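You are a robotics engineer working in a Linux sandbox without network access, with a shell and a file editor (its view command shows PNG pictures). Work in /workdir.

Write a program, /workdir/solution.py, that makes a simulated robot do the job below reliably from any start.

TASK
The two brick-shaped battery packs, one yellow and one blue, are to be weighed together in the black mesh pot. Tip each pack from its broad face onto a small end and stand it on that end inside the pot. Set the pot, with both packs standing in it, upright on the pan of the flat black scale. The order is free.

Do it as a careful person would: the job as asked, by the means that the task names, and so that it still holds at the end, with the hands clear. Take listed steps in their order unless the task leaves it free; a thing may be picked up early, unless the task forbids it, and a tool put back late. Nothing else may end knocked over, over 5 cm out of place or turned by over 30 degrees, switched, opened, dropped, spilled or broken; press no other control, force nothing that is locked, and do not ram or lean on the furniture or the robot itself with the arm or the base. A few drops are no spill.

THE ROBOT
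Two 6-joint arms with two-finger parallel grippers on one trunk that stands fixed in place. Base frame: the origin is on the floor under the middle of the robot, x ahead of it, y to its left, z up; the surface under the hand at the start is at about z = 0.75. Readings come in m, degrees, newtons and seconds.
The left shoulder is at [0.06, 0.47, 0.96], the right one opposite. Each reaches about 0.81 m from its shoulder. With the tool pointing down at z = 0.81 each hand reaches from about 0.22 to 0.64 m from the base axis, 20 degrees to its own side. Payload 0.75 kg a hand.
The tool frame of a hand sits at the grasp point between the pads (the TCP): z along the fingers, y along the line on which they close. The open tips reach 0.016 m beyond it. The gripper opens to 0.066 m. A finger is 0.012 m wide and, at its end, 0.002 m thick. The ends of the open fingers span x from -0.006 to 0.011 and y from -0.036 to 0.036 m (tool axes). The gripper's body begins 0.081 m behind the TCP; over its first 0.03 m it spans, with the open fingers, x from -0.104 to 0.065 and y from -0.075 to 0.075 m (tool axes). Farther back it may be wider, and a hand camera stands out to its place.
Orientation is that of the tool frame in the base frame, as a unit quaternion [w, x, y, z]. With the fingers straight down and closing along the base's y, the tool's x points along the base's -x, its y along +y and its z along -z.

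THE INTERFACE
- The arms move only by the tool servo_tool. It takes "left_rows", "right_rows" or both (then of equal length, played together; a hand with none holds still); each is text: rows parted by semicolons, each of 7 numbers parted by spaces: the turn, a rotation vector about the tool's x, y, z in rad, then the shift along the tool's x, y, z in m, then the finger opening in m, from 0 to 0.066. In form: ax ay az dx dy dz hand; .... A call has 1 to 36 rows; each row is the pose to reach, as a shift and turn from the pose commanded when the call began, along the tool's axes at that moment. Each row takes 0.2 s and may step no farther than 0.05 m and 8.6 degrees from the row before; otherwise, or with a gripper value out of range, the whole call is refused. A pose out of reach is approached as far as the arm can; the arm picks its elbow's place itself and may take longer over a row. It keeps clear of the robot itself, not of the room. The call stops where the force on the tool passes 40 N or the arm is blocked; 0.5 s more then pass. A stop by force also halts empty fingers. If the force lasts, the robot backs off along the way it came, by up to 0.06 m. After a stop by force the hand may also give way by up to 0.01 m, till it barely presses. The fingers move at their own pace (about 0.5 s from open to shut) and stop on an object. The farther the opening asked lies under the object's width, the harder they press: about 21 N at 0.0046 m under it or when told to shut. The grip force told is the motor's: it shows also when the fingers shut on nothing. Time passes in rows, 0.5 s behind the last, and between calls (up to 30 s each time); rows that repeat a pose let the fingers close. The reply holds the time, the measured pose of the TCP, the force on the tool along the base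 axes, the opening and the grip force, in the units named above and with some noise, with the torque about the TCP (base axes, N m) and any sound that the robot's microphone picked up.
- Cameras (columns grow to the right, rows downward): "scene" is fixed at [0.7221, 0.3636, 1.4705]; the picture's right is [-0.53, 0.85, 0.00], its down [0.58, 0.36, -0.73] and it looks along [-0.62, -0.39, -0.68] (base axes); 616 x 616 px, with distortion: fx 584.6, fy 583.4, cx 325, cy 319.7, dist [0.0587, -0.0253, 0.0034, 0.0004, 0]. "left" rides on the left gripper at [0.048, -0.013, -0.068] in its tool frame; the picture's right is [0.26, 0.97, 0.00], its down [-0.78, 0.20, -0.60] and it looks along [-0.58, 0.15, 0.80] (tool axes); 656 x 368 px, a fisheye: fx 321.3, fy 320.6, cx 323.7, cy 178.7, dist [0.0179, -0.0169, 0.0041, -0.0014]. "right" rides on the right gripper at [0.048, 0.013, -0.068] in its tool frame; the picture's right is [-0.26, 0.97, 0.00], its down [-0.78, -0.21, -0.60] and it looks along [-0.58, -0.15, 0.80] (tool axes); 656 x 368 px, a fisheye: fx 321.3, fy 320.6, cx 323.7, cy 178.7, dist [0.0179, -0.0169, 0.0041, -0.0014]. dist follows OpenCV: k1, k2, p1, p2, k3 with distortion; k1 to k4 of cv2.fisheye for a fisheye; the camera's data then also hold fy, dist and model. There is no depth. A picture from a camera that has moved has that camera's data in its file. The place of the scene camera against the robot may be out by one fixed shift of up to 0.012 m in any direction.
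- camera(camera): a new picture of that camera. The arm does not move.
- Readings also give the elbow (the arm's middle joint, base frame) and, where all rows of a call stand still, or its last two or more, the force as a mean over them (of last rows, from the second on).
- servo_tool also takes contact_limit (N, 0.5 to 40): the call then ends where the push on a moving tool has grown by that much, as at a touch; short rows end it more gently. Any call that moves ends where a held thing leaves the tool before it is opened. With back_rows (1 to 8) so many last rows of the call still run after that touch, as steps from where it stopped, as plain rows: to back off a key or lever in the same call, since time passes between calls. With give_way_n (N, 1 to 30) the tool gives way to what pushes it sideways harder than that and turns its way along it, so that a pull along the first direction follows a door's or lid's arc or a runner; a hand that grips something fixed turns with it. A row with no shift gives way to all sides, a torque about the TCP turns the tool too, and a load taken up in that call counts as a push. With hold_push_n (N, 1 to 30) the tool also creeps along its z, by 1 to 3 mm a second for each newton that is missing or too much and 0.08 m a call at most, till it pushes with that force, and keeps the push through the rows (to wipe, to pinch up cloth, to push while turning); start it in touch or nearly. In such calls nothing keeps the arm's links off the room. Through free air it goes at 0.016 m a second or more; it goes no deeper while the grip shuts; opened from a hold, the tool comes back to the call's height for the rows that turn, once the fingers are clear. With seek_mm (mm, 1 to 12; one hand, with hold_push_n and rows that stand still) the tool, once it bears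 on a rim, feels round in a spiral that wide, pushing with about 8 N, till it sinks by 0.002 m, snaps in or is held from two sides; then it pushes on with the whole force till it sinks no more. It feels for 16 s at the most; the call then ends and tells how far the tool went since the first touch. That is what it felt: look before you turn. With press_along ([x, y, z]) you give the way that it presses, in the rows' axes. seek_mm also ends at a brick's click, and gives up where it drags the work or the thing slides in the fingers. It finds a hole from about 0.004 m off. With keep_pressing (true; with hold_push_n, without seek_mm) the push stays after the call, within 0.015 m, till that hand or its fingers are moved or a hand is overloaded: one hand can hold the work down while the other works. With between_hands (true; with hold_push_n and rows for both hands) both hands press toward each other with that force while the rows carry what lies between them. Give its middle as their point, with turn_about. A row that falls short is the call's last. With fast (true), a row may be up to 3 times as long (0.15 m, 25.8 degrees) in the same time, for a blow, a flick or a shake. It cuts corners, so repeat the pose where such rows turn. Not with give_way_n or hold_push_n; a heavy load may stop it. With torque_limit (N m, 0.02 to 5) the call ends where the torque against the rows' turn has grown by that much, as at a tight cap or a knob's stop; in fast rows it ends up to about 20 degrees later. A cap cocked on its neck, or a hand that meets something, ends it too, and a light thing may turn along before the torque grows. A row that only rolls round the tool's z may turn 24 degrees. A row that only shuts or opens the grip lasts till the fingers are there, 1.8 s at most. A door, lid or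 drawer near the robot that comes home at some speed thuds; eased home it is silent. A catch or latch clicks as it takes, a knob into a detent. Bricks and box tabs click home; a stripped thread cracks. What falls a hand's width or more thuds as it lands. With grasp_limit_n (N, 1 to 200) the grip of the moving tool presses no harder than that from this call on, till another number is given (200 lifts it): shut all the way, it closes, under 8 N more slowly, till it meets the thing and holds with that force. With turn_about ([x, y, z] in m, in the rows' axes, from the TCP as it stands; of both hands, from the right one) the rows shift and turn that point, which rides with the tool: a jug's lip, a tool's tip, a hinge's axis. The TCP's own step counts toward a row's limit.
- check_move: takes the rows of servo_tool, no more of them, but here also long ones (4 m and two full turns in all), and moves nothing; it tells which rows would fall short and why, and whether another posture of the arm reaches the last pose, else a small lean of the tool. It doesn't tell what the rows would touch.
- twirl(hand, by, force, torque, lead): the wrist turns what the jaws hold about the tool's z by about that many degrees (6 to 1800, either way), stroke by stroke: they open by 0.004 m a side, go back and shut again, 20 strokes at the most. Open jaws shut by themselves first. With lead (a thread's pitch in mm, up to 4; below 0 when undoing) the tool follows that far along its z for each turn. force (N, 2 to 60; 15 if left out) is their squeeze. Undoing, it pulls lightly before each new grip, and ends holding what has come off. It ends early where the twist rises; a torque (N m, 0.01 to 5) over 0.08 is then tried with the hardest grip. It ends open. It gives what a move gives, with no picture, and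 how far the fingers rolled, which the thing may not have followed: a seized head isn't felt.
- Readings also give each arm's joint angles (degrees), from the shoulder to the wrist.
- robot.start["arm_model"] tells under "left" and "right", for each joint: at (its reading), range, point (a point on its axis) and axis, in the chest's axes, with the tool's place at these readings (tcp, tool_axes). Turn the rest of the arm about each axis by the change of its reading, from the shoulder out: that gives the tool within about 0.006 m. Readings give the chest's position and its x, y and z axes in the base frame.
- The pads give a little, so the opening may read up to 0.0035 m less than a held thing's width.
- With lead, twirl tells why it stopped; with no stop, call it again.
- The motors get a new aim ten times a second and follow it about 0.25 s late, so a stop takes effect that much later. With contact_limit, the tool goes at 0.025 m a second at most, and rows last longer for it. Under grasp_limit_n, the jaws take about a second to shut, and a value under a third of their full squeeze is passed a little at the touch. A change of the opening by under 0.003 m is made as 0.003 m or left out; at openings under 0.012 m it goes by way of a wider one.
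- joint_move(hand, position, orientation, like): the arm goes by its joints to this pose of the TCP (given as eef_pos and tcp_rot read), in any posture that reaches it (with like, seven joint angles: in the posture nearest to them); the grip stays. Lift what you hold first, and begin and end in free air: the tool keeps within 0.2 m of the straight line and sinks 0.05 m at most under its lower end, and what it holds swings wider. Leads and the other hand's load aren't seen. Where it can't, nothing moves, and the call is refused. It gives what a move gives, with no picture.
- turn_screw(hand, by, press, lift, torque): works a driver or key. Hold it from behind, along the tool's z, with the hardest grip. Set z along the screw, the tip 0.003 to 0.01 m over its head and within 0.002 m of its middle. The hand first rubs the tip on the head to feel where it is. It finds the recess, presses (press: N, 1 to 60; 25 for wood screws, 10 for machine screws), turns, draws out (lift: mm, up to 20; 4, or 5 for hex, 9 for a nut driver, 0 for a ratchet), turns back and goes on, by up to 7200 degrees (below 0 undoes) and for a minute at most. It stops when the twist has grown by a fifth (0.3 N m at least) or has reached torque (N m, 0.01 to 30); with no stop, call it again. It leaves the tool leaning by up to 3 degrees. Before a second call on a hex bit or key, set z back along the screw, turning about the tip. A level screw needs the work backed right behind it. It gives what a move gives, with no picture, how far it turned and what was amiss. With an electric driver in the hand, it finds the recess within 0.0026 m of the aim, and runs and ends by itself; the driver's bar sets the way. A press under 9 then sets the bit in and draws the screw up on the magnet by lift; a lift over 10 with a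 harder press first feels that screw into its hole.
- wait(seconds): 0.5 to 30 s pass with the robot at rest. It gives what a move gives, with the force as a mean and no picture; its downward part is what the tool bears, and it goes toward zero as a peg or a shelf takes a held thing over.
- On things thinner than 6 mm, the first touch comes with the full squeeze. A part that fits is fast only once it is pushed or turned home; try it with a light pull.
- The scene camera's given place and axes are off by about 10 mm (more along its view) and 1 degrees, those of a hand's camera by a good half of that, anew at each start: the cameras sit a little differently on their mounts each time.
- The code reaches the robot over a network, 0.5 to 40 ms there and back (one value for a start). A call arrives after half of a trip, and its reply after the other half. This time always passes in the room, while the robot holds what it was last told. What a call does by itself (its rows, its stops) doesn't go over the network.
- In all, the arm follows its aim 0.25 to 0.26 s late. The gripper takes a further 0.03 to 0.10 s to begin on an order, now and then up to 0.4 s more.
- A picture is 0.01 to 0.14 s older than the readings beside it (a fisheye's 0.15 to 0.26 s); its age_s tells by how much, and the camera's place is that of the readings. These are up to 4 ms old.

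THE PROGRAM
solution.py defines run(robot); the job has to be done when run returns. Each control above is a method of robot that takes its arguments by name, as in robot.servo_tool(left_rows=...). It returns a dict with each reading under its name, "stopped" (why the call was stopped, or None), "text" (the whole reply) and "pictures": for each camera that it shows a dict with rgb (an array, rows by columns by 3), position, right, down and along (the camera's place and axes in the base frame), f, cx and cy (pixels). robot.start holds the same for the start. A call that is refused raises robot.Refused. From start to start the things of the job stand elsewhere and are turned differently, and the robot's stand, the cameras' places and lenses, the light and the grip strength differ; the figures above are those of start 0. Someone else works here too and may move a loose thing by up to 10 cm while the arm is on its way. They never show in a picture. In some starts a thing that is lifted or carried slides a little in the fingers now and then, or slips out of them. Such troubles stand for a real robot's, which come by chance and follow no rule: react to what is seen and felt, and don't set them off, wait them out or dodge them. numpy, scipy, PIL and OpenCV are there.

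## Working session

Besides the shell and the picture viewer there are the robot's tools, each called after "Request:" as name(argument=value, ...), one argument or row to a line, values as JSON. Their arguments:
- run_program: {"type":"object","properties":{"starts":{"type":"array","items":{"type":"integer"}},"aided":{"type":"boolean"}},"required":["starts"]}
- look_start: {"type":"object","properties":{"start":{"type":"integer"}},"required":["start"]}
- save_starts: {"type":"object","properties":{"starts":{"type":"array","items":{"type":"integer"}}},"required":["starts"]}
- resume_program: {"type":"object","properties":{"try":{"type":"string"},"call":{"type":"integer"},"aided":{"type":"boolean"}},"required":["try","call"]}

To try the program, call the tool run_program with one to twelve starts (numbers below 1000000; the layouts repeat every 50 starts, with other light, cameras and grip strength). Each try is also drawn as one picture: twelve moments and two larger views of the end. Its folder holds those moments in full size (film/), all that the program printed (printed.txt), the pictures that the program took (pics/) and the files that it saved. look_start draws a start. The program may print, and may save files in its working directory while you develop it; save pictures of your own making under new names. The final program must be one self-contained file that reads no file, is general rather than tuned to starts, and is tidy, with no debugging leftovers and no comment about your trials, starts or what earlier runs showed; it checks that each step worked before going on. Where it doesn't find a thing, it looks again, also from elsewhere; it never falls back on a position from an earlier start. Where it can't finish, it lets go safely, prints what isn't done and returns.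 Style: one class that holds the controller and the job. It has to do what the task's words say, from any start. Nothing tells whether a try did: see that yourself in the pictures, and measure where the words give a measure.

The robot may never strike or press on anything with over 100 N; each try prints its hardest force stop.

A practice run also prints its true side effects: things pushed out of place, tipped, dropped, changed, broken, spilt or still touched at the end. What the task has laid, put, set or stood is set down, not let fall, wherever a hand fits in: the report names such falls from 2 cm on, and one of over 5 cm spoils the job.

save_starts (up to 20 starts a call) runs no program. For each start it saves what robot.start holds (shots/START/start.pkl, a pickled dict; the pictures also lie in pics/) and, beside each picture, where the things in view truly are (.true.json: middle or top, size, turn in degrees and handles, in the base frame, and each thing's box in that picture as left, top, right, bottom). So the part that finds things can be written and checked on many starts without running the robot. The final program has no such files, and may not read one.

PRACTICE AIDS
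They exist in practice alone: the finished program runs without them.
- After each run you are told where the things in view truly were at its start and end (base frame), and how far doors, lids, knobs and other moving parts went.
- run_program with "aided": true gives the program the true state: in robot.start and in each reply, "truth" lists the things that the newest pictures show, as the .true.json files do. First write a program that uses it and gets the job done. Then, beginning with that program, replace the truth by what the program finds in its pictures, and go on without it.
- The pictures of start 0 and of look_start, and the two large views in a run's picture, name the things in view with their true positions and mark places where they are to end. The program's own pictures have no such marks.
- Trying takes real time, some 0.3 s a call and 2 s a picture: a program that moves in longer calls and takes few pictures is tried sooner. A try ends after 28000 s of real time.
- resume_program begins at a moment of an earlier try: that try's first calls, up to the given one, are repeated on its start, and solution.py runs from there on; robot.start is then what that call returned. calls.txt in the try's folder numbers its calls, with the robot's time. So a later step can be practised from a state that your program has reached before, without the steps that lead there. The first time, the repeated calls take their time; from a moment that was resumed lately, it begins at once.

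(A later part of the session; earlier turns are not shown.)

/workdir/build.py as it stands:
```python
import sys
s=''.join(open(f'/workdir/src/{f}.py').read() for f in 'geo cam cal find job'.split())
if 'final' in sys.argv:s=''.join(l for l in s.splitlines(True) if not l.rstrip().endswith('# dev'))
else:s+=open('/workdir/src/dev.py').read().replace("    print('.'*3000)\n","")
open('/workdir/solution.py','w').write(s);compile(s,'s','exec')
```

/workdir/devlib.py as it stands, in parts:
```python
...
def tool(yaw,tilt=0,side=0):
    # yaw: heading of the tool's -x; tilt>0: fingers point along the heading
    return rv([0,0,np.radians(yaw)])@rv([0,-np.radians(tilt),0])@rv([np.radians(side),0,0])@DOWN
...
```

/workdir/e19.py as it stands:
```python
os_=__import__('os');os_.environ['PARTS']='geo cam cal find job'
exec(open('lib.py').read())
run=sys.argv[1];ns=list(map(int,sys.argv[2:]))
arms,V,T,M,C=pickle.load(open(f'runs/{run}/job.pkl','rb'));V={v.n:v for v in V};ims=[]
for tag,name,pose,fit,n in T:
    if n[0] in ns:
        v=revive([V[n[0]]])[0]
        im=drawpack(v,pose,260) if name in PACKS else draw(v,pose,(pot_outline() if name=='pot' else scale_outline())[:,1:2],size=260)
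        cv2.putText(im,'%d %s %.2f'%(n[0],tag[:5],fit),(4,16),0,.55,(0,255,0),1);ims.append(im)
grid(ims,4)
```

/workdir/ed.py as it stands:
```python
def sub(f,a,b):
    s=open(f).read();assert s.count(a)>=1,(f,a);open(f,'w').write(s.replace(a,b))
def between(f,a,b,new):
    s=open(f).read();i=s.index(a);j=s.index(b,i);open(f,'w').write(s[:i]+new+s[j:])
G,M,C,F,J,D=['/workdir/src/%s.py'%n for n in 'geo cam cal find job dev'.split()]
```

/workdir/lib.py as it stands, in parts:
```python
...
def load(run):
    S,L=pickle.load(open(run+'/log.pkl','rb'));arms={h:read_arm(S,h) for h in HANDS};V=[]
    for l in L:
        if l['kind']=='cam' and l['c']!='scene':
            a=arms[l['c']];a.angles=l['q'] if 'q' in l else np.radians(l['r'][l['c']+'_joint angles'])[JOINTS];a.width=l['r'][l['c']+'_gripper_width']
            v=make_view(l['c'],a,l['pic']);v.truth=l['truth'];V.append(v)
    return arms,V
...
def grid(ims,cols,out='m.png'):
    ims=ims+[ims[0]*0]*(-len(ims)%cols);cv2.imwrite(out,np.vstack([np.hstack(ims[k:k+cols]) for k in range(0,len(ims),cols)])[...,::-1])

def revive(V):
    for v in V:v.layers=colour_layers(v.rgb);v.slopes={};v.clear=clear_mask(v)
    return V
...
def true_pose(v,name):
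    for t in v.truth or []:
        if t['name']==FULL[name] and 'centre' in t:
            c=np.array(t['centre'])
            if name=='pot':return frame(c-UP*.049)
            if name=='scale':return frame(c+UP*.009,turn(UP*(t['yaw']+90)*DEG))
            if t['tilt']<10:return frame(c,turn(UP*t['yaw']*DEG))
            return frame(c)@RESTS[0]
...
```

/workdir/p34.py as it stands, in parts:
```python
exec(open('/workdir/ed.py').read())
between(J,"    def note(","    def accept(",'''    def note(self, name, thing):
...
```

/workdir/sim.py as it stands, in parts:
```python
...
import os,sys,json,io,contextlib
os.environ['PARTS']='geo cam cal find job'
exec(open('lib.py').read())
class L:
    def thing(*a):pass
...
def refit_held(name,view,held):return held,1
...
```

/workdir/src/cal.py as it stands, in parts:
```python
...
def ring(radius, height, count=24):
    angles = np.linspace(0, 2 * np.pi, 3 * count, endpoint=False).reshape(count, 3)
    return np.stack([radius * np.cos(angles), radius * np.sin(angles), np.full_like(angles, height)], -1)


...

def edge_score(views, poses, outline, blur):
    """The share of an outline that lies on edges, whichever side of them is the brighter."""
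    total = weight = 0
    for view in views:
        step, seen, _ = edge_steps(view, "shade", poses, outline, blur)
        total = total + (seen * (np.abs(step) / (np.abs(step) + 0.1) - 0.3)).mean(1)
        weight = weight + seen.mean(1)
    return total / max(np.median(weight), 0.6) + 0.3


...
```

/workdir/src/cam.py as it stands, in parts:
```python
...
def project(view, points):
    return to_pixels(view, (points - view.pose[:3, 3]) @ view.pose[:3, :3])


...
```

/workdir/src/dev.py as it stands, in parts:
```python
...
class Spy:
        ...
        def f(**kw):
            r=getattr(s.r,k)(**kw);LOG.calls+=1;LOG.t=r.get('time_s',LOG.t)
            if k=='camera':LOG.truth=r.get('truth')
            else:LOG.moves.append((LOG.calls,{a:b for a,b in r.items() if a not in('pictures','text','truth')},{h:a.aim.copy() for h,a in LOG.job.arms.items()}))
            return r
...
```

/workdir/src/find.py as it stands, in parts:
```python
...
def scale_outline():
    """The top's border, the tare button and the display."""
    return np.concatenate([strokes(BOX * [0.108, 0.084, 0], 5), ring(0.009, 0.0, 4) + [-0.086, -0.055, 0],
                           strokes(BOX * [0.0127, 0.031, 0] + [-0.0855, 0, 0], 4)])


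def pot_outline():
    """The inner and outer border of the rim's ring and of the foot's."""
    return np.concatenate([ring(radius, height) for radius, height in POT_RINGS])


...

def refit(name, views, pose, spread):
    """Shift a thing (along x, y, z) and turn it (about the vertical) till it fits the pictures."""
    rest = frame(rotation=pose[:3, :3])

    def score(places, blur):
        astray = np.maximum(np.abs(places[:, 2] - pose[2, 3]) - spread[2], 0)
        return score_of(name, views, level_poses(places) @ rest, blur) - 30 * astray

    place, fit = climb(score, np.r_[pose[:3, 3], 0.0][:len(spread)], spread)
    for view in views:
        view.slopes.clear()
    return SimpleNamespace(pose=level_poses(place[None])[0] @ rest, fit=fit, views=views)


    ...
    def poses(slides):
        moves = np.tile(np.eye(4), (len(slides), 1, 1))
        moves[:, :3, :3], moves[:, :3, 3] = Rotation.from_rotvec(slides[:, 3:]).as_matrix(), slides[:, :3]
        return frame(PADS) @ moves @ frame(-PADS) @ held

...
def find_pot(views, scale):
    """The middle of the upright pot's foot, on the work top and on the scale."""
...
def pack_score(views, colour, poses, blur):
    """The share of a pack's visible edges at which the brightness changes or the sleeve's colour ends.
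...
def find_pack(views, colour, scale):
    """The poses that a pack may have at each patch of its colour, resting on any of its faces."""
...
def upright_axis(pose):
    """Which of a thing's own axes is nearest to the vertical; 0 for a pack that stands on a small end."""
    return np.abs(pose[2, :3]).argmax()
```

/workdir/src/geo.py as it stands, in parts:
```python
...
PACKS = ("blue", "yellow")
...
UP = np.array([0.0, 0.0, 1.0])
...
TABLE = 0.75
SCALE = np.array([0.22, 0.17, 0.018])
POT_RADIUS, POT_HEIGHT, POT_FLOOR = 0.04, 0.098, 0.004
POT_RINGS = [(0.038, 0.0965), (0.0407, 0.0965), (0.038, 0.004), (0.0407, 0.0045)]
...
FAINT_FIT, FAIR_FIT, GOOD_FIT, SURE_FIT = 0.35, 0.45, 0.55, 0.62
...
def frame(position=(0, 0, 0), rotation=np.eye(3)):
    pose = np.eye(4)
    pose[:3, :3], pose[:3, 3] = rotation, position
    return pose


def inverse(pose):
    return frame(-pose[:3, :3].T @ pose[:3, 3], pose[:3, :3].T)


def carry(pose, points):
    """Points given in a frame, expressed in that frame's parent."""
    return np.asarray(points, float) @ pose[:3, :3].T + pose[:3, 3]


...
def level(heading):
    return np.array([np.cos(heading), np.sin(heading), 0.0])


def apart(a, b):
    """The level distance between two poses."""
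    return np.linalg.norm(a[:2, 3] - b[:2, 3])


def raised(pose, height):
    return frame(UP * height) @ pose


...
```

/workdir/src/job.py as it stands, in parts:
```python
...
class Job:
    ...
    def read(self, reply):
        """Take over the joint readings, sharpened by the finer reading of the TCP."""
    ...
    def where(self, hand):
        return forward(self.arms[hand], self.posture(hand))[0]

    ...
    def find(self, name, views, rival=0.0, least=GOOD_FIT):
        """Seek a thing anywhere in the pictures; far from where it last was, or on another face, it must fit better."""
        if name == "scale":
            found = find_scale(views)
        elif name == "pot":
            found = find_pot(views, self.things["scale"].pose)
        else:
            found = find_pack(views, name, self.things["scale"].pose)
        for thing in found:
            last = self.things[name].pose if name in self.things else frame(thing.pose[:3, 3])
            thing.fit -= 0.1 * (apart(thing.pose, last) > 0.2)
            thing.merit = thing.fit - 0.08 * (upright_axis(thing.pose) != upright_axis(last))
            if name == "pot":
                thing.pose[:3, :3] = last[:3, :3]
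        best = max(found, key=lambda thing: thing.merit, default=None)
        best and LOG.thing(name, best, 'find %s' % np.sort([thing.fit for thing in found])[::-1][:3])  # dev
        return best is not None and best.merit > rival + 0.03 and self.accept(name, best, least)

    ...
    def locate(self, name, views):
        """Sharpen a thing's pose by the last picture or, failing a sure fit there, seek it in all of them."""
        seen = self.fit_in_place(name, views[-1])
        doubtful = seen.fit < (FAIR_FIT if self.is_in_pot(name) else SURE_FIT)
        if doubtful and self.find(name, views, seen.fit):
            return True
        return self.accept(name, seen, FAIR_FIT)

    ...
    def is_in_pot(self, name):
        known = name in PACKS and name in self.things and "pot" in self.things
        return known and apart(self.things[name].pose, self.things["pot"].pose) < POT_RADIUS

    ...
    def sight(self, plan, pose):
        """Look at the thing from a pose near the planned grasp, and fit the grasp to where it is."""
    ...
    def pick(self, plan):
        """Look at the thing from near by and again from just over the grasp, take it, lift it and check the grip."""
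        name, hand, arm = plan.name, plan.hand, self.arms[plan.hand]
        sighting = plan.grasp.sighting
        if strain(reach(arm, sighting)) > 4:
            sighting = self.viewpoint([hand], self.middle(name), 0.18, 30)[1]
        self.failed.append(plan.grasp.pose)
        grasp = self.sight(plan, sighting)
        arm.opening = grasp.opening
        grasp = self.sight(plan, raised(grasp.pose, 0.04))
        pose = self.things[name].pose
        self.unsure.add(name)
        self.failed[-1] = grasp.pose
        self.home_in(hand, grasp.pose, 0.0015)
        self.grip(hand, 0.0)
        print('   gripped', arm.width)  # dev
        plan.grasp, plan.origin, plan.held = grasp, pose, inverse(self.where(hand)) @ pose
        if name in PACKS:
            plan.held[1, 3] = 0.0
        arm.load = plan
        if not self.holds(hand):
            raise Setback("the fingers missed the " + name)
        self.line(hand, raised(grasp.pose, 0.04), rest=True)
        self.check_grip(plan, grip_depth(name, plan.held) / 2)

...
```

```bash
cd /workdir && for s in 30 130; do echo == $s; grep -E 'plan|confirm|find|slide|Setback|front|TRUE|leeway|set|home' runs/029_start$s/printed.txt | cut -c1-130 | awk '{$1=$1};1' | tail -24; done; echo; grep -E 'plan|confirm|find|slide|Setback|TRUE' runs/029_start3/printed.txt | cut -c1-130 | awk '{$1=$1};1' | sed -n 5,22p; python e19.py 029_start30 89 116 120 122; cp m.png m0.png; python e19.py 029_start3 86 88; python - <<'E'
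import cv2,numpy as np
a=cv2.imread('/workdir/m0.png');b=cv2.imread('/workdir/m.png');cv2.imwrite('/workdir/m.png',np.vstack([a,b]))
E
```

```text
== 30
#260 t528 confirm pot [ 449 -305 751] up 2 fit 0.68 err [4.2 2.8 1.9] tilt 0
#262 t531 confirm pot [ 449 -305 751] up 2 fit 0.55 err [4.4 2.3 1.1] tilt 0
#262 t531 find [0.58] pot [ 449 -306 751] up 2 fit 0.58 err [4.6 1.9 1.1] tilt 0
home [-0.6 -1.9 0.3] [0.9 0.8 1.8] [ 4.2 -0.9 2.6] [ 0.5 -0.5 0.1] [ 0. -0.3 0.2]
TRUE 269 yellow [ 446 -324 824] moved [-5 0 35] tilt 92
TRUE 269 blue [ 434 -289 824] moved [-5 -1 35] tilt 88
TRUE 269 pen [ 441 -308 834] moved [-4 0 35] tilt 2
slide pot [-0.47 -1.4 0.18] [ 2.03 -0.48 -0.19] 0.46 [0.29]
TRUE 271 yellow [532 -75 825] moved [ 86 249 1] tilt 90
TRUE 271 blue [496 -68 826] moved [ 62 221 2] tilt 90
TRUE 271 pen [516 -72 835] moved [ 75 236 1] tilt 1
slide pot [ 0.58 -0.5 -0.22] [0.46 0.79 0.17] 0.48 [0.42]
home [1.6 0.8 3.6] [0.8 1. 1. ] [ 0.6 -0.7 0.2]
set 0.002 [-2.75 -0.32 -1.58] 0.0036
TRUE 279 yellow [538 -72 807] moved [ 6 3 -18] tilt 90
TRUE 279 blue [502 -65 807] moved [ 6 3 -19] tilt 90
TRUE 279 pen [521 -69 817] moved [ 5 3 -18] tilt 0
#279 t562 confirm pot [524 -67 769] up 2 fit 0.70 err [3.6 1.8 1.3] tilt 0
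#279 t562 confirm scale [503 -73 770] up 2 fit 0.39 err [ 3.2 -3.1 2.8] tilt 0
#279 t562 confirm blue [505 -62 804] up 0 fit 0.65 err [ 3.8 2.1 -2.7] tilt 90
#279 t562 confirm yellow [544 -68 803] up 0 fit 0.47 err [ 6.6 3.9 -3.2] tilt 90
#281 t565 confirm pot [526 -67 767] up 2 fit 0.69 err [ 5.1 1.6 -0.3] tilt 0
#281 t565 confirm scale [501 -71 766] up 2 fit 0.51 err [ 1.6 -1.6 -1.3] tilt 0
#281 t565 find [0.45] scale [523 4 770] up 2 fit 0.45 err [23.2 74.4 2.8] tilt 0
== 130
plan pot ('right', 1.48, array([ 0.52, -0.07, 0.77]), 0, 20)
#242 t493 confirm pot [ 450 -335 751] up 2 fit 0.69 err [3.8 1.9 1.5] tilt 0
#244 t496 confirm pot [ 450 -334 751] up 2 fit 0.63 err [3.7 2.6 1.6] tilt 0
home [-1.3 -1.9 -1.1] [-0.7 -0.5 -0.3] [-0.1 0.2 -0. ]
TRUE 249 yellow [ 450 -352 828] moved [-3 2 39] tilt 89
TRUE 249 blue [ 442 -318 828] moved [-2 2 39] tilt 91
TRUE 249 pen [ 444 -336 838] moved [-2 1 39] tilt 1
slide pot [-1.83 -0.82 1.36] [-1.77 -0.08 -0.06] 0.58 [0.44]
TRUE 251 yellow [534 -64 826] moved [ 84 288 -2] tilt 89
TRUE 251 blue [500 -72 826] moved [ 58 246 -2] tilt 91
TRUE 251 pen [517 -70 836] moved [ 73 266 -2] tilt 1
slide pot [ 0.11 -0.47 -0.41] [-0.19 0.21 0.03] 0.58 [0.55]
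home [-0.2 0.3 2.2] [ 0.2 -0.2 0. ]
set 0.002 [-1.63 -0.74 -2.61] 0.0027
TRUE 258 yellow [537 -63 807] moved [ 3 1 -19] tilt 90
TRUE 258 blue [503 -71 807] moved [ 3 1 -19] tilt 90
TRUE 258 pen [521 -69 817] moved [ 4 1 -19] tilt 0
#258 t522 confirm pot [523 -66 768] up 2 fit 0.72 err [2.5 2.3 0.9] tilt 0
#258 t522 confirm scale [503 -75 770] up 2 fit 0.39 err [ 3.8 -5. 3. ] tilt 0
#258 t522 confirm blue [508 -69 810] up 0 fit 0.58 err [5.3 1. 4. ] tilt 90
#258 t522 confirm yellow [541 -59 804] up 0 fit 0.51 err [ 4.1 3.1 -2.5] tilt 90
#260 t525 confirm pot [524 -66 767] up 2 fit 0.68 err [ 3.5 2. -0.2] tilt 0
#260 t525 confirm scale [501 -73 769] up 2 fit 0.54 err [ 1.6 -3.7 1.9] tilt 0
#260 t525 find [0.5] scale [661 4 763] up 2 fit 0.50 err [161.7 74.3 -4.6] tilt 0

plan pot ('right', 3.58, array([ 0.41, -0.12, 0.77]), 340, 30)
#86 t168 confirm pot [407 106 749] up 2 fit 0.68 err [-4.5 -0.1 -0.3] tilt 0
#88 t170 confirm pot [408 108 748] up 2 fit 0.42 err [-3.2 1.1 -1.2] tilt 0
#88 t170 find [0.31] pot [513 24 745] up 2 fit 0.31 err [101.4 -82.5 -4.2] tilt 0
Setback: the pot isn't where it was
#93 t185 confirm pot [406 105 751] up 2 fit 0.68 err [-5.2 -1.2 1.3] tilt 0
plan pot ('right', 3.63, array([ 0.41, -0.12, 0.77]), 100, 30)
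#96 t196 confirm pot [406 107 749] up 2 fit 0.75 err [-5.2 0.9 -0.9] tilt 0
#98 t199 confirm pot [407 108 749] up 2 fit 0.56 err [-4.9 1.1 -0.9] tilt 0
#98 t199 find [0.57] pot [406 107 750] up 2 fit 0.57 err [-5.1 0.4 0.1] tilt 0
TRUE 105 pen [411 110 840] moved [-1 3 41] tilt 2
slide pot [-1. 0.1 0.61] [ 1.31 -1.74 -0.01] 0.54 [0.45]
TRUE 107 pen [ 413 -120 840] moved [ 2 -230 0] tilt 0
slide pot [-0.44 -0.66 -0.05] [-0.35 -0.7 0.01] 0.57 [0.5]
TRUE 115 pen [ 417 -119 817] moved [ 4 1 -23] tilt 0
#115 t231 confirm pot [ 411 -119 769] up 2 fit 0.71 err [-5.6 -0.3 2. ] tilt 0
#115 t231 confirm scale [ 393 -120 766] up 2 fit 0.72 err [-6. -0.6 -1.3] tilt 0
plan blue ('left', 2.11, array([0.32, 0.02, 0.75]), 260, 60)
```

View /workdir/m.png

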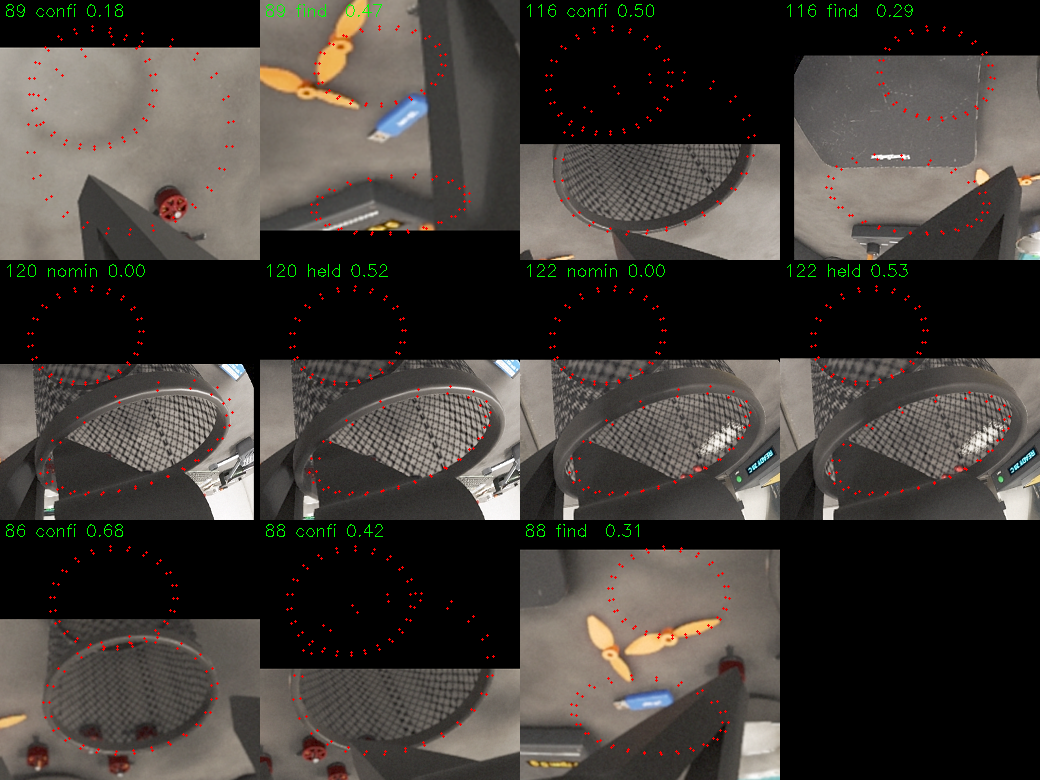

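```bash
cd /workdir && cat > f5.py <<'E'
os_=__import__('os');os_.environ['PARTS']='geo cam cal find job'
exec(open('lib.py').read())
from multiprocessing import Pool
P=[None]
def outline_from(eye):
    R,rr,rz,z1,fr,fz,z0=P[0];parts=[]
    for height,size in ((z1,(rr,rr,rz)),(z0,(fr,fr,fz))):
        wire=ring(R,height);across=np.cross(np.cross(UP,wire),eye-wire);across*=np.array(size)/np.linalg.norm(across,axis=-1,keepdims=True)
        parts+=[wire-across,wire+across]
    return np.concatenate(parts)
old=score_of
def score_of(name,views,poses,blur):
    if P[0] is None:return old(name,views,poses,blur)
    v=views[0];return edge_score(views,poses,outline_from(carry(inverse(poses[0]),v.pose[:3,3])),blur)
C=[]
for r in sorted(glob.glob('runs/029*/job.pkl')+glob.glob('runs/023*/job.pkl')+glob.glob('runs/024*/job.pkl')):
    arms,V,T,M,_=pickle.load(open(r,'rb'));V={v.n:v for v in V};k=0
    for tag,name,pose,fit,n in T:
        if name=='pot' and (tag=='nominal' or tag=='confirm' and fit>.4 and k<3 and not hasattr(V[n[0]],'held')):
            k+=tag=='confirm';C.append((tag,V[n[0]],pose,r))
revive([c[1] for c in C]);print(len(C))
def ev(p):
    cv2.setNumThreads(1);P[0]=None if p is None else np.array(p)/1000;A=[];B=[];Z=[];E=[]
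    for tag,v,pose,r in C:
        t=true_pose(v,'pot')
        if tag=='confirm':
            s=refit('pot',[v],frame([*pose[:2,3],TABLE if pose[2,3]<.759 else .768]),[.01,.01,.003]);A.append(s.fit);Z.append(s.pose[2,3]-t[2,3])
        else:
            with contextlib.redirect_stdout(io.StringIO()):h,f=refit_held('pot',v,v.held)
            v.slopes.clear();B.append(f);E.append(carry(v.tool@h,(0,0,.049))[2]-t[2,3]-.049)
    return '%s confirm %.3f p10 %.3f dz %.1f+-%.1f | held %.3f p10 %.3f dz %.1f+-%.1f max %.1f'%(p,np.mean(A),np.percentile(A,10),np.mean(Z)*1e3,np.std(Z)*1e3,np.mean(B),np.percentile(B,10),np.mean(E)*1e3,np.std(E)*1e3,np.abs(E).max()*1e3)
import io,contextlib
with Pool(2) as p:
    for r in p.imap(ev,eval(sys.argv[1])):print(r,flush=True)
E
timeout 570 python f5.py "[None,(39.35,1.35,1.35,96.5,1.35,1.35,4),(39.35,1.35,2,96,1.35,2,3),(39.35,1.6,1.6,96.4,1.6,1.6,3),(39.35,2,2,96,2,2,2),(39.35,1.6,2.5,95.5,1.6,2.5,2.5)]"
```

```text
133
```

```bash
cd /workdir && pkill -f f5.py; sed -i 's/^P=\[None\]/P=[None];cv2.setNumThreads(0)/; s/cv2.setNumThreads(1);//' f5.py && nproc && time OPENBLAS_NUM_THREADS=1 timeout 400 python f5.py "[None,(39.35,1.35,1.35,96.5,1.35,1.35,4),(39.35,1.35,2,96,1.35,2,3),(39.35,1.6,1.6,96.4,1.6,1.6,3),(39.35,2,2,96,2,2,2),(39.35,1.6,2.5,95.5,1.6,2.5,2.5)]"
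```

```text
2
133
None confirm 0.679 p10 0.606 dz 0.2+-1.6 | held 0.620 p10 0.530 dz -0.3+-2.8 max 9.9
(39.35, 1.35, 1.35, 96.5, 1.35, 1.35, 4) confirm 0.676 p10 0.609 dz 0.1+-1.6 | held 0.604 p10 0.525 dz -1.1+-3.6 max 10.6
(39.35, 1.35, 2, 96, 1.35, 2, 3) confirm 0.663 p10 0.592 dz 0.4+-1.6 | held 0.586 p10 0.506 dz -1.1+-3.4 max 10.5
(39.35, 1.6, 1.6, 96.4, 1.6, 1.6, 3) confirm 0.653 p10 0.584 dz -0.1+-1.6 | held 0.578 p10 0.512 dz -1.4+-3.8 max 11.8
(39.35, 2, 2, 96, 2, 2, 2) confirm 0.613 p10 0.537 dz -0.9+-1.8 | held 0.566 p10 0.498 dz -3.2+-3.0 max 11.4
(39.35, 1.6, 2.5, 95.5, 1.6, 2.5, 2.5) confirm 0.642 p10 0.556 dz 0.2+-1.9 | held 0.582 p10 0.517 dz -2.7+-2.5 max 10.2
real	2m58.751s
user	5m34.272s
sys	0m13.783s
```

```bash
cd /workdir && cat > f6.py <<'E'
os_=__import__('os');os_.environ['PARTS']='geo cam cal find job'
exec(open('lib.py').read())
ims=[]
for run,n in (('029_start30',120),('029_start80',111)):
    arms,V,T,M,C=pickle.load(open(f'runs/{run}/job.pkl','rb'));v={v.n:v for v in V}[n]
    pose=[t[2] for t in T if t[4][0]==n and t[0]==('nominal' if n==120 else 'held')][0]
    im=cv2.resize(np.uint8((v.rgb/255)**.6*255),None,fx=2,fy=2,interpolation=cv2.INTER_CUBIC)
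    for (r,z),col in (((.038,.0965),(255,0,0)),((.0407,.0965),(255,0,0)),((.0407,.0915),(0,255,0))):
        for p in project(v,carry(pose,ring(r,z))).reshape(-1,2):cv2.circle(im,np.int32(p*2+.5).tolist(),2,col,-1)
    ims.append(im[:480,150:1250])
grid(ims,1)
E
python f6.py
```

```text
(no output)
```

View /workdir/m.png

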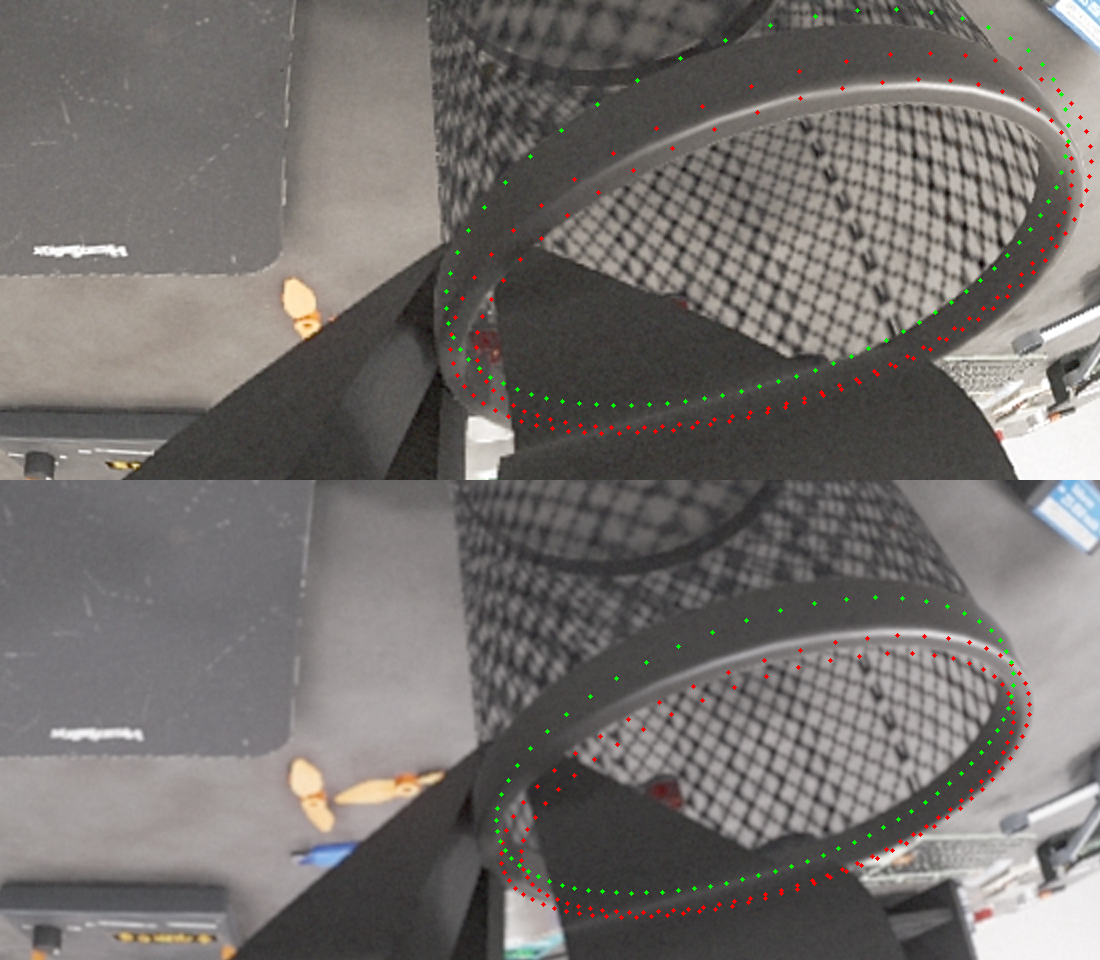

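```bash
cd /workdir && python - <<'E'
s=open('/workdir/f5.py').read()
i=s.index('def outline_from');j=s.index('old=score_of')
s=s[:i]+'''def outline_from(eye):
    ri,ro,top,low,ftop,flow=P[0];parts=[]
    for hi,lo in ((top,low),(ftop,flow)):
        for radius,inner in ((ri,True),(ro,False)):
            wire=ring(radius,0.0);outside=wire[:,1]@eye>radius**2
            parts.append(wire+np.where(outside==inner,hi,lo)[:,None,None]*UP)
    return np.concatenate(parts)
'''+s[j:]
open('/workdir/f5.py','w').write(s)
E
time OPENBLAS_NUM_THREADS=1 timeout 560 python f5.py "[(38,40.7,97,90,5,1),(38,40.7,96.5,90,4.5,4),(38,40.5,97,91,6,0.5),(38,40.7,97,89,7,1),(38.3,40.4,97,90,4,0),(38,40.7,96.5,92,4,2)]"
```

```text
133
(38, 40.7, 97, 90, 5, 1) confirm 0.641 p10 0.576 dz 0.3+-1.5 | held 0.591 p10 0.525 dz -0.7+-1.8 max 8.9
(38, 40.7, 96.5, 90, 4.5, 4) confirm 0.668 p10 0.600 dz 0.6+-1.3 | held 0.615 p10 0.535 dz -0.2+-1.8 max 8.2
(38, 40.5, 97, 91, 6, 0.5) confirm 0.633 p10 0.556 dz 0.0+-1.8 | held 0.581 p10 0.520 dz -0.9+-1.5 max 9.6
(38, 40.7, 97, 89, 7, 1) confirm 0.620 p10 0.531 dz 0.7+-1.5 | held 0.565 p10 0.508 dz -1.4+-2.6 max 10.2
(38.3, 40.4, 97, 90, 4, 0) confirm 0.651 p10 0.576 dz -0.2+-1.8 | held 0.605 p10 0.537 dz -0.4+-1.5 max 8.4
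(38, 40.7, 96.5, 92, 4, 2) confirm 0.646 p10 0.578 dz -0.7+-1.9 | held 0.600 p10 0.534 dz -1.7+-2.0 max 9.5
real	3m7.820s
user	5m37.286s
sys	0m12.656s
```

```bash
cd /workdir && python - <<'E'
s=open('/workdir/f5.py').read()
i=s.index('def outline_from');j=s.index('old=score_of')
s=s[:i]+'''def outline_from(eye):
    ri,ro,low,mode=P[0];outside=(ring(ri,0.0)[:,1]@eye>ri**2)[:,None,None]
    o=pot_outline();lower=np.where(outside,ring(ro,low),ring(ri,low))
    if mode>0.0015:return np.concatenate([np.where(outside,o[:24],o[24:48]),lower,o[48:]])
    return np.concatenate([o,lower])
'''+s[j:]
s=s.replace("np.abs(E).max()*1e3)","np.abs(E).max()*1e3)+' '+str([(c[3][5:-8],c[1].n,round(e*1e3,1)) for c,e in zip([c for c in C if c[0]!='confirm'],np.float64(E).tolist()) if abs(e)>.004])")
open('/workdir/f5.py','w').write(s)
E
time OPENBLAS_NUM_THREADS=1 timeout 560 python f5.py "[None,(38,40.7,90,1),(38,40.7,91,1),(38,40.7,90.5,2)]"
```

```text
133
None confirm 0.679 p10 0.606 dz 0.2+-1.6 | held 0.620 p10 0.530 dz -0.3+-2.8 max 9.9 [('023_start23', 92, -8.5), ('023_start23', 94, -8.6), ('023_start6', 92, -9.9), ('024_start72', 95, -8.3), ('024_start72', 97, -7.9), ('029_start30', 120, -7.3), ('029_start30', 122, -7.6)]
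(38, 40.7, 90, 1) confirm 0.683 p10 0.619 dz 1.0+-1.1 | held 0.610 p10 0.514 dz 0.1+-1.8 max 8.8 [('023_start23', 94, -8.8), ('029_start30', 122, -7.8)]
(38, 40.7, 91, 1) confirm 0.678 p10 0.613 dz 0.5+-1.4 | held 0.595 p10 0.517 dz -0.4+-1.9 max 9.0 [('023_start23', 92, -8.2), ('023_start23', 94, -9.0), ('029_start30', 122, -7.9)]
(38, 40.7, 90.5, 2) confirm 0.667 p10 0.596 dz 0.2+-1.5 | held 0.614 p10 0.536 dz -0.6+-1.8 max 9.2 [('023_start23', 92, -9.2), ('029_start30', 122, -7.7)]
real	2m11.659s
user	3m52.618s
sys	0m9.429s
```

```bash
cd /workdir && grep -n "edge_score\|pot_outline\|POT_RINGS" src/*.py && python - <<'E'
exec(open('/workdir/ed.py').read())
sub(C,'''def edge_score(views, poses, outline, blur):
    """The share of an outline that lies on edges, whichever side of them is the brighter."""
    total = weight = 0
    for view in views:
''','''def edge_score(views, poses, outlines, blur):
    """The share of the outlines, one for each picture, that lies on edges, whichever side of them is the brighter."""
    total = weight = 0
    for view, outline in zip(views, outlines):
''')
between(F,'def score_of','def refit(','''def band_outline(eye):
    """The lower border of the rim's band, as seen from a point: outside on the near wall, inside on the far one."""
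    inner, outer = (ring(radius, POT_BAND) for radius, _ in POT_RINGS[:2])
    return np.where(((eye - inner) * inner)[:, 1:2, :2].sum(2, keepdims=True) > 0, outer, inner)


def score_of(name, views, poses, blur):
    """How well the pictures show a thing in each of the poses."""
    if name in PACKS:
        return pack_score(views, name, poses, blur)
    if name == "scale":
        return edge_score(views, poses, [scale_outline()] * len(views), blur)
    eyes = [carry(inverse(poses[0]), view.pose[:3, 3]) for view in views]
    return edge_score(views, poses, [np.r_[pot_outline(), band_outline(eye)] for eye in eyes], blur)


''')
sub(G,'POT_RADIUS, POT_HEIGHT, POT_FLOOR = 0.04, 0.098, 0.004','POT_RADIUS, POT_HEIGHT, POT_FLOOR, POT_BAND = 0.04, 0.098, 0.004, 0.09')
sub(J,'''        grasp = self.sight(plan, raised(grasp.pose, 0.04))
''','''        behind = frame(-level(grasp.heading) * 0.04 * np.tan(max(grasp.pitch, 0)))
        grasp = self.sight(plan, behind @ raised(grasp.pose, 0.04))
''')
sub(J,'''doubtful = seen.fit < (FAIR_FIT if self.is_in_pot(name) else SURE_FIT)''','''doubtful = seen.fit < (FAIR_FIT if name == "scale" or self.is_in_pot(name) else SURE_FIT)''')
sub(J,'''thing.fit -= 0.1 * (apart(thing.pose, last) > 0.2)''','''thing.fit -= 0.1 * (apart(thing.pose, last) > (0.02 if name == "scale" else 0.2))''')
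E
cat > f7.py <<'E'
"""regression of the survey's finds on logged pictures"""
os_=__import__('os');os_.environ['PARTS']='geo cam cal find job'
exec(open('lib.py').read());cv2.setNumThreads(0)
from multiprocessing import Pool
def one(r):
    arms,V,T,M,_=pickle.load(open(r,'rb'));vs=revive(V[:28]);F={n:(p,f) for t,n,p,f,_ in T[::-1] if t=='found'};out=r[5:-8];sc=F['scale'][0]
    for n in ('pot',*PACKS):
        c=find_pot(vs,sc) if n=='pot' else find_pack(vs,n,sc)
        ok=[f.fit for f in c if apart(f.pose,F[n][0])<.01 and upright_axis(f.pose)==2];bad=[f.fit for f in c if apart(f.pose,F[n][0])>.05]
        out+=' | %s was %.2f now %.2f else %.2f'%(n,F[n][1],max(ok,default=0),max(bad,default=0))
    return out
with Pool(2) as p:
    for o in p.imap(one,sorted(d for a in sys.argv[1:] for d in glob.glob(f'runs/{a}*/job.pkl'))):print(o,flush=True)
E
python build.py; OPENBLAS_NUM_THREADS=1 timeout 560 python f7.py 022 024 029
```

```text
src/cal.py:49:def edge_score(views, poses, outline, blur):
src/find.py:71:def pot_outline():
src/find.py:73:    return np.concatenate([ring(radius, height) for radius, height in POT_RINGS])
src/find.py:80:    return edge_score(views, poses, pot_outline() if name == "pot" else scale_outline(), blur)
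src/find.py:155:                 for part in np.split(pot_outline(), 2)]
src/geo.py:29:POT_RINGS = [(0.038, 0.0965), (0.0407, 0.0965), (0.038, 0.004), (0.0407, 0.0045)]
src/job.py:413:        view, outline = self.look(hand), carry(self.things["pot"].pose, pot_outline())
022_start56 | pot was 0.71 now 0.72 else 0.00 | blue was 0.73 now 0.73 else 0.49 | yellow was 0.70 now 0.71 else 0.00
022_start57 | pot was 0.68 now 0.66 else 0.00 | blue was 0.73 now 0.73 else 0.49 | yellow was 0.69 now 0.69 else 0.33
022_start58 | pot was 0.70 now 0.70 else 0.00 | blue was 0.72 now 0.74 else 0.36 | yellow was 0.71 now 0.73 else 0.36
022_start59 | pot was 0.76 now 0.75 else 0.00 | blue was 0.74 now 0.72 else 0.49 | yellow was 0.73 now 0.72 else 0.37
022_start60 | pot was 0.70 now 0.71 else 0.00 | blue was 0.73 now 0.74 else 0.38 | yellow was 0.71 now 0.73 else 0.48
022_start61 | pot was 0.69 now 0.68 else 0.00 | blue was 0.75 now 0.77 else 0.36 | yellow was 0.73 now 0.74 else 0.32
022_start62 | pot was 0.71 now 0.73 else 0.00 | blue was 0.74 now 0.74 else 0.53 | yellow was 0.63 now 0.63 else 0.00
022_start63 | pot was 0.72 now 0.71 else 0.00 | blue was 0.76 now 0.70 else 0.50 | yellow was 0.72 now 0.72 else 0.38
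022_start65 | pot was 0.72 now 0.74 else 0.00 | blue was 0.73 now 0.74 else 0.39 | yellow was 0.67 now 0.67 else 0.36
022_start67 | pot was 0.71 now 0.70 else 0.00 | blue was 0.74 now 0.74 else 0.39 | yellow was 0.70 now 0.70 else 0.37
022_start68 | pot was 0.68 now 0.68 else 0.00 | blue was 0.74 now 0.73 else 0.41 | yellow was 0.71 now 0.71 else 0.37
022_start69 | pot was 0.72 now 0.73 else 0.00 | blue was 0.70 now 0.67 else 0.34 | yellow was 0.56 now 0.56 else 0.35
024_start52 | pot was 0.68 now 0.68 else 0.00 | blue was 0.73 now 0.71 else 0.54 | yellow was 0.72 now 0.73 else 0.46
024_start53 | pot was 0.63 now 0.63 else 0.00 | blue was 0.72 now 0.71 else 0.40 | yellow was 0.78 now 0.79 else 0.00
024_start70 | pot was 0.64 now 0.65 else 0.00 | blue was 0.75 now 0.75 else 0.38 | yellow was 0.68 now 0.68 else 0.00
024_start71 | pot was 0.73 now 0.74 else 0.00 | blue was 0.73 now 0.73 else 0.36 | yellow was 0.73 now 0.68 else 0.34
024_start72 | pot was 0.67 now 0.67 else 0.00 | blue was 0.75 now 0.73 else 0.38 | yellow was 0.69 now 0.70 else 0.44
024_start74 | pot was 0.68 now 0.66 else 0.00 | blue was 0.75 now 0.75 else 0.48 | yellow was 0.74 now 0.74 else 0.36
024_start75 | pot was 0.71 now 0.71 else 0.00 | blue was 0.72 now 0.75 else 0.51 | yellow was 0.66 now 0.67 else 0.45
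024_start77 | pot was 0.73 now 0.73 else 0.00 | blue was 0.74 now 0.74 else 0.41 | yellow was 0.72 now 0.72 else 0.46
024_start78 | pot was 0.71 now 0.71 else 0.00 | blue was 0.75 now 0.72 else 0.38 | yellow was 0.67 now 0.65 else 0.00
024_start79 | pot was 0.66 now 0.67 else 0.00 | blue was 0.72 now 0.72 else 0.34 | yellow was 0.73 now 0.68 else 0.00
029_start130 | pot was 0.68 now 0.67 else 0.00 | blue was 0.73 now 0.74 else 0.40 | yellow was 0.73 now 0.73 else 0.20
029_start3 | pot was 0.69 now 0.68 else 0.00 | blue was 0.75 now 0.72 else 0.40 | yellow was 0.73 now 0.72 else 0.36
029_start30 | pot was 0.70 now 0.69 else 0.00 | blue was 0.73 now 0.74 else 0.44 | yellow was 0.77 now 0.74 else 0.19
029_start35 | pot was 0.65 now 0.65 else 0.00 | blue was 0.68 now 0.69 else 0.42 | yellow was 0.66 now 0.67 else 0.37
029_start80 | pot was 0.71 now 0.69 else 0.00 | blue was 0.72 now 0.70 else 0.40 | yellow was 0.70 now 0.70 else 0.36
```

Request:
run_program(
  starts=[81,82,83,84,85,86,87,88,89,180,64,103],
  aided=true,
)

```text
start 81: the program ran to its end; ended at 476 s after 242 calls; force stops 0; side effects: none; picture: runs/030_start81/film.png
truly, at the start (base frame, m): yellow battery pack middle [0.457, -0.428, 0.76], turned -55.0 degrees; pen pot top [0.248, 0.095, 0.754], turned -52.0 degrees; blue battery pack middle [0.302, 0.346, 0.76], turned -135.0 degrees; pen pot middle [0.248, 0.095, 0.799], turned -52.0 degrees; parts scale pan top [0.368, -0.12, 0.768], turned -90.0 degrees; parts scale middle [0.35, -0.12, 0.759], turned -90.0 degrees; parts scale tare button middle [0.264, -0.175, 0.769], slid to -0.0 (shut 0.0, open 0.002); orange propeller middle [0.523, -0.023, 0.753], turned 13.0 degrees; orange propeller middle [0.505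, 0.025, 0.753], turned -62.0 degrees; brushless motor middle [0.531, 0.074, 0.762], turned -170.0 degrees; usb stick middle [0.593, -0.005, 0.754], turned -75.0 degrees; brushless motor middle [0.499, 0.168, 0.762], turned -70.0 degrees; brushless motor middle [0.512, 0.119, 0.762], turned -25.0 degrees; brushless motor middle [0.549, 0.166, 0.762], turned 60.0 degrees; throttle dial middle [0.682, -0.226, 0.787], turned to 0.0 degrees (shut 0.0, open 180.0); alcohol spray trigger middle [0.754, -0.015, 0.93], turned to -0.0 degrees (shut 0.0, open 20.0)
truly, at the end (base frame, m): yellow battery pack middle [0.387, -0.123, 0.807], turned -154.0 degrees; pen pot top [0.37, -0.114, 0.772], turned -90.0 degrees; blue battery pack middle [0.356, -0.104, 0.807], turned -154.0 degrees; pen pot middle [0.37, -0.114, 0.817], turned -90.0 degrees; parts scale pan top [0.368, -0.12, 0.768], turned -90.0 degrees; vented cover middle [0.369, 0.67, 0.796], turned -90.0 degrees; drone frame middle [0.365, 0.687, 0.78], turned -90.0 degrees; parts scale tare button middle [0.264, -0.175, 0.769], slid to -0.0 (shut 0.0, open 0.002); keypad zero key middle [0.573, 0.447, 0.755], slid to -0.0 (shut 0.0, open 0.001); keypad enter key middle [0.584, 0.401, 0.756], slid to -0.0 (shut 0.0, open 0.001); right control key middle [0.569, 0.548, 0.755], slid to -0.0 (shut 0.0, open 0.001); menu key middle [0.568, 0.573, 0.755], slid to -0.0 (shut 0.0, open 0.001); parts scale middle [0.35, -0.12, 0.759], turned -90.0 degrees; right shift key middle [0.587, 0.555, 0.756], slid to -0.0 (shut 0.0, open 0.001); right alt key middle [0.567, 0.598, 0.755], slid to -0.0 (shut 0.0, open 0.001); wireless mouse middle [0.614, 0.357, 0.765], turned -87.0 degrees
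truly, parts that move: parts scale tare button slides from 0 (shut) to 2 (open) mm: -0 at the start, -0 to -0 on the way, -0 at the end; throttle dial turns from 0 (shut) to 180 (open) degrees: 0 at the start, 0 to 0 on the way, 0 at the end; alcohol spray trigger turns from 0 (shut) to 20 (open) degrees: -0 at the start, -0 to -0 on the way, -0 at the end; keypad enter key slides from 0 (shut) to 1 (open) mm: -0 at the start, -0 to -0 on the way, -0 at the end; mouse menu button slides from 0 (shut) to 1 (open) mm: -0 at the start, -0 to -0 on the way, -0 at the end; printer door turns from 0 (shut) to 115 (open) degrees: 0 at the start, 0 to 0 on the way, 0 at the end; keypad point key slides from 0 (shut) to 1 (open) mm: -0 at the start, -0 to -0 on the way, -0 at the end; keypad zero key slides from 0 (shut) to 1 (open) mm: -0 at the start, -0 to -0 on the way, -0 at the end
                                                                                                                                                                                                                                                                                                                                                                                                                                                                                                                                                                                                                                                                                                                                                                                                                                                                                                                                                                                                                                                                                                                                                                                                                                                                                                                                                                                                                                                                                                                                                                   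                                                                                                                                                                                                                                                                                                                                                                                                                                                                                                                                                                                                                                                                                                                                                                                                                                                                                                                                                                                                                               .

start 82: the program ran to its end; ended at 414 s after 207 calls; force stops 0; side effects: none; picture: runs/030_start82/film.png
truly, at the start (base frame, m): yellow battery pack middle [0.471, -0.271, 0.76], turned -102.0 degrees; pen pot top [0.327, 0.061, 0.754], turned 168.0 degrees; blue battery pack middle [0.239, 0.295, 0.76], turned -122.0 degrees; pen pot middle [0.327, 0.061, 0.799], turned 168.0 degrees; parts scale pan top [0.368, -0.12, 0.768], turned -90.0 degrees; parts scale middle [0.35, -0.12, 0.759], turned -90.0 degrees; parts scale tare button middle [0.264, -0.175, 0.769], slid to -0.0 (shut 0.0, open 0.002); orange propeller middle [0.523, -0.023, 0.753], turned 13.0 degrees; orange propeller middle [0.505, 0.025, 0.753], turned -62.0 degrees; usb stick middle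 [0.593, -0.005, 0.754], turned -75.0 degrees; throttle dial middle [0.682, -0.226, 0.787], turned to 0.0 degrees (shut 0.0, open 180.0); brushless motor middle [0.531, 0.074, 0.762], turned -170.0 degrees; brushless motor middle [0.499, 0.168, 0.762], turned -70.0 degrees; brushless motor middle [0.512, 0.119, 0.762], turned -25.0 degrees; brushless motor middle [0.549, 0.166, 0.762], turned 60.0 degrees; alcohol spray trigger middle [0.754, -0.015, 0.93], turned to -0.0 degrees (shut 0.0, open 20.0)
truly, at the end (base frame, m): yellow battery pack middle [0.359, -0.105, 0.807], turned -78.0 degrees; pen pot top [0.37, -0.118, 0.772], turned 156.0 degrees; blue battery pack middle [0.385, -0.128, 0.807], turned 102.0 degrees; pen pot middle [0.37, -0.118, 0.817], turned 156.0 degrees; parts scale pan top [0.368, -0.12, 0.768], turned -90.0 degrees; parts scale tare button middle [0.264, -0.175, 0.769], slid to -0.0 (shut 0.0, open 0.002); parts scale middle [0.35, -0.12, 0.759], turned -90.0 degrees; brushless motor middle [0.499, 0.168, 0.762], turned -70.0 degrees
truly, parts that move: parts scale tare button slides from 0 (shut) to 2 (open) mm: -0 at the start, -0 to -0 on the way, -0 at the end; throttle dial turns from 0 (shut) to 180 (open) degrees: 0 at the start, 0 to 0 on the way, 0 at the end; alcohol spray trigger turns from 0 (shut) to 20 (open) degrees: -0 at the start, -0 to -0 on the way, -0 at the end; mouse menu button slides from 0 (shut) to 1 (open) mm: -0 at the start, -0 to -0 on the way, -0 at the end; keypad enter key slides from 0 (shut) to 1 (open) mm: -0 at the start, -0 to -0 on the way, -0 at the end; printer door turns from 0 (shut) to 115 (open) degrees: 0 at the start, 0 to 0 on the way, 0 at the end; keypad point key slides from 0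 (shut) to 1 (open) mm: -0 at the start, -0 to -0 on the way, -0 at the end; keypad zero key slides from 0 (shut) to 1 (open) mm: -0 at the start, -0 to -0 on the way, -0 at the end
                                                                                                                                                                                                                                                                                                                                                                                                                                                                                                                                                                                                                                                                                                                                                                                                                                                                                                                                                                                                                                                                                                                                                                                                                                                                                                                                                                                                                                                                                                                                                                                                                                                                                                                                                                                                                                                                                                                                                                                                                                                                                                                                                                                                                                                                                                          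                                                                                                                                                                                                                                                                                        .

start 83: the program ran to its end; ended at 439 s after 218 calls; force stops 0; side effects: none; picture: runs/030_start83/film.png
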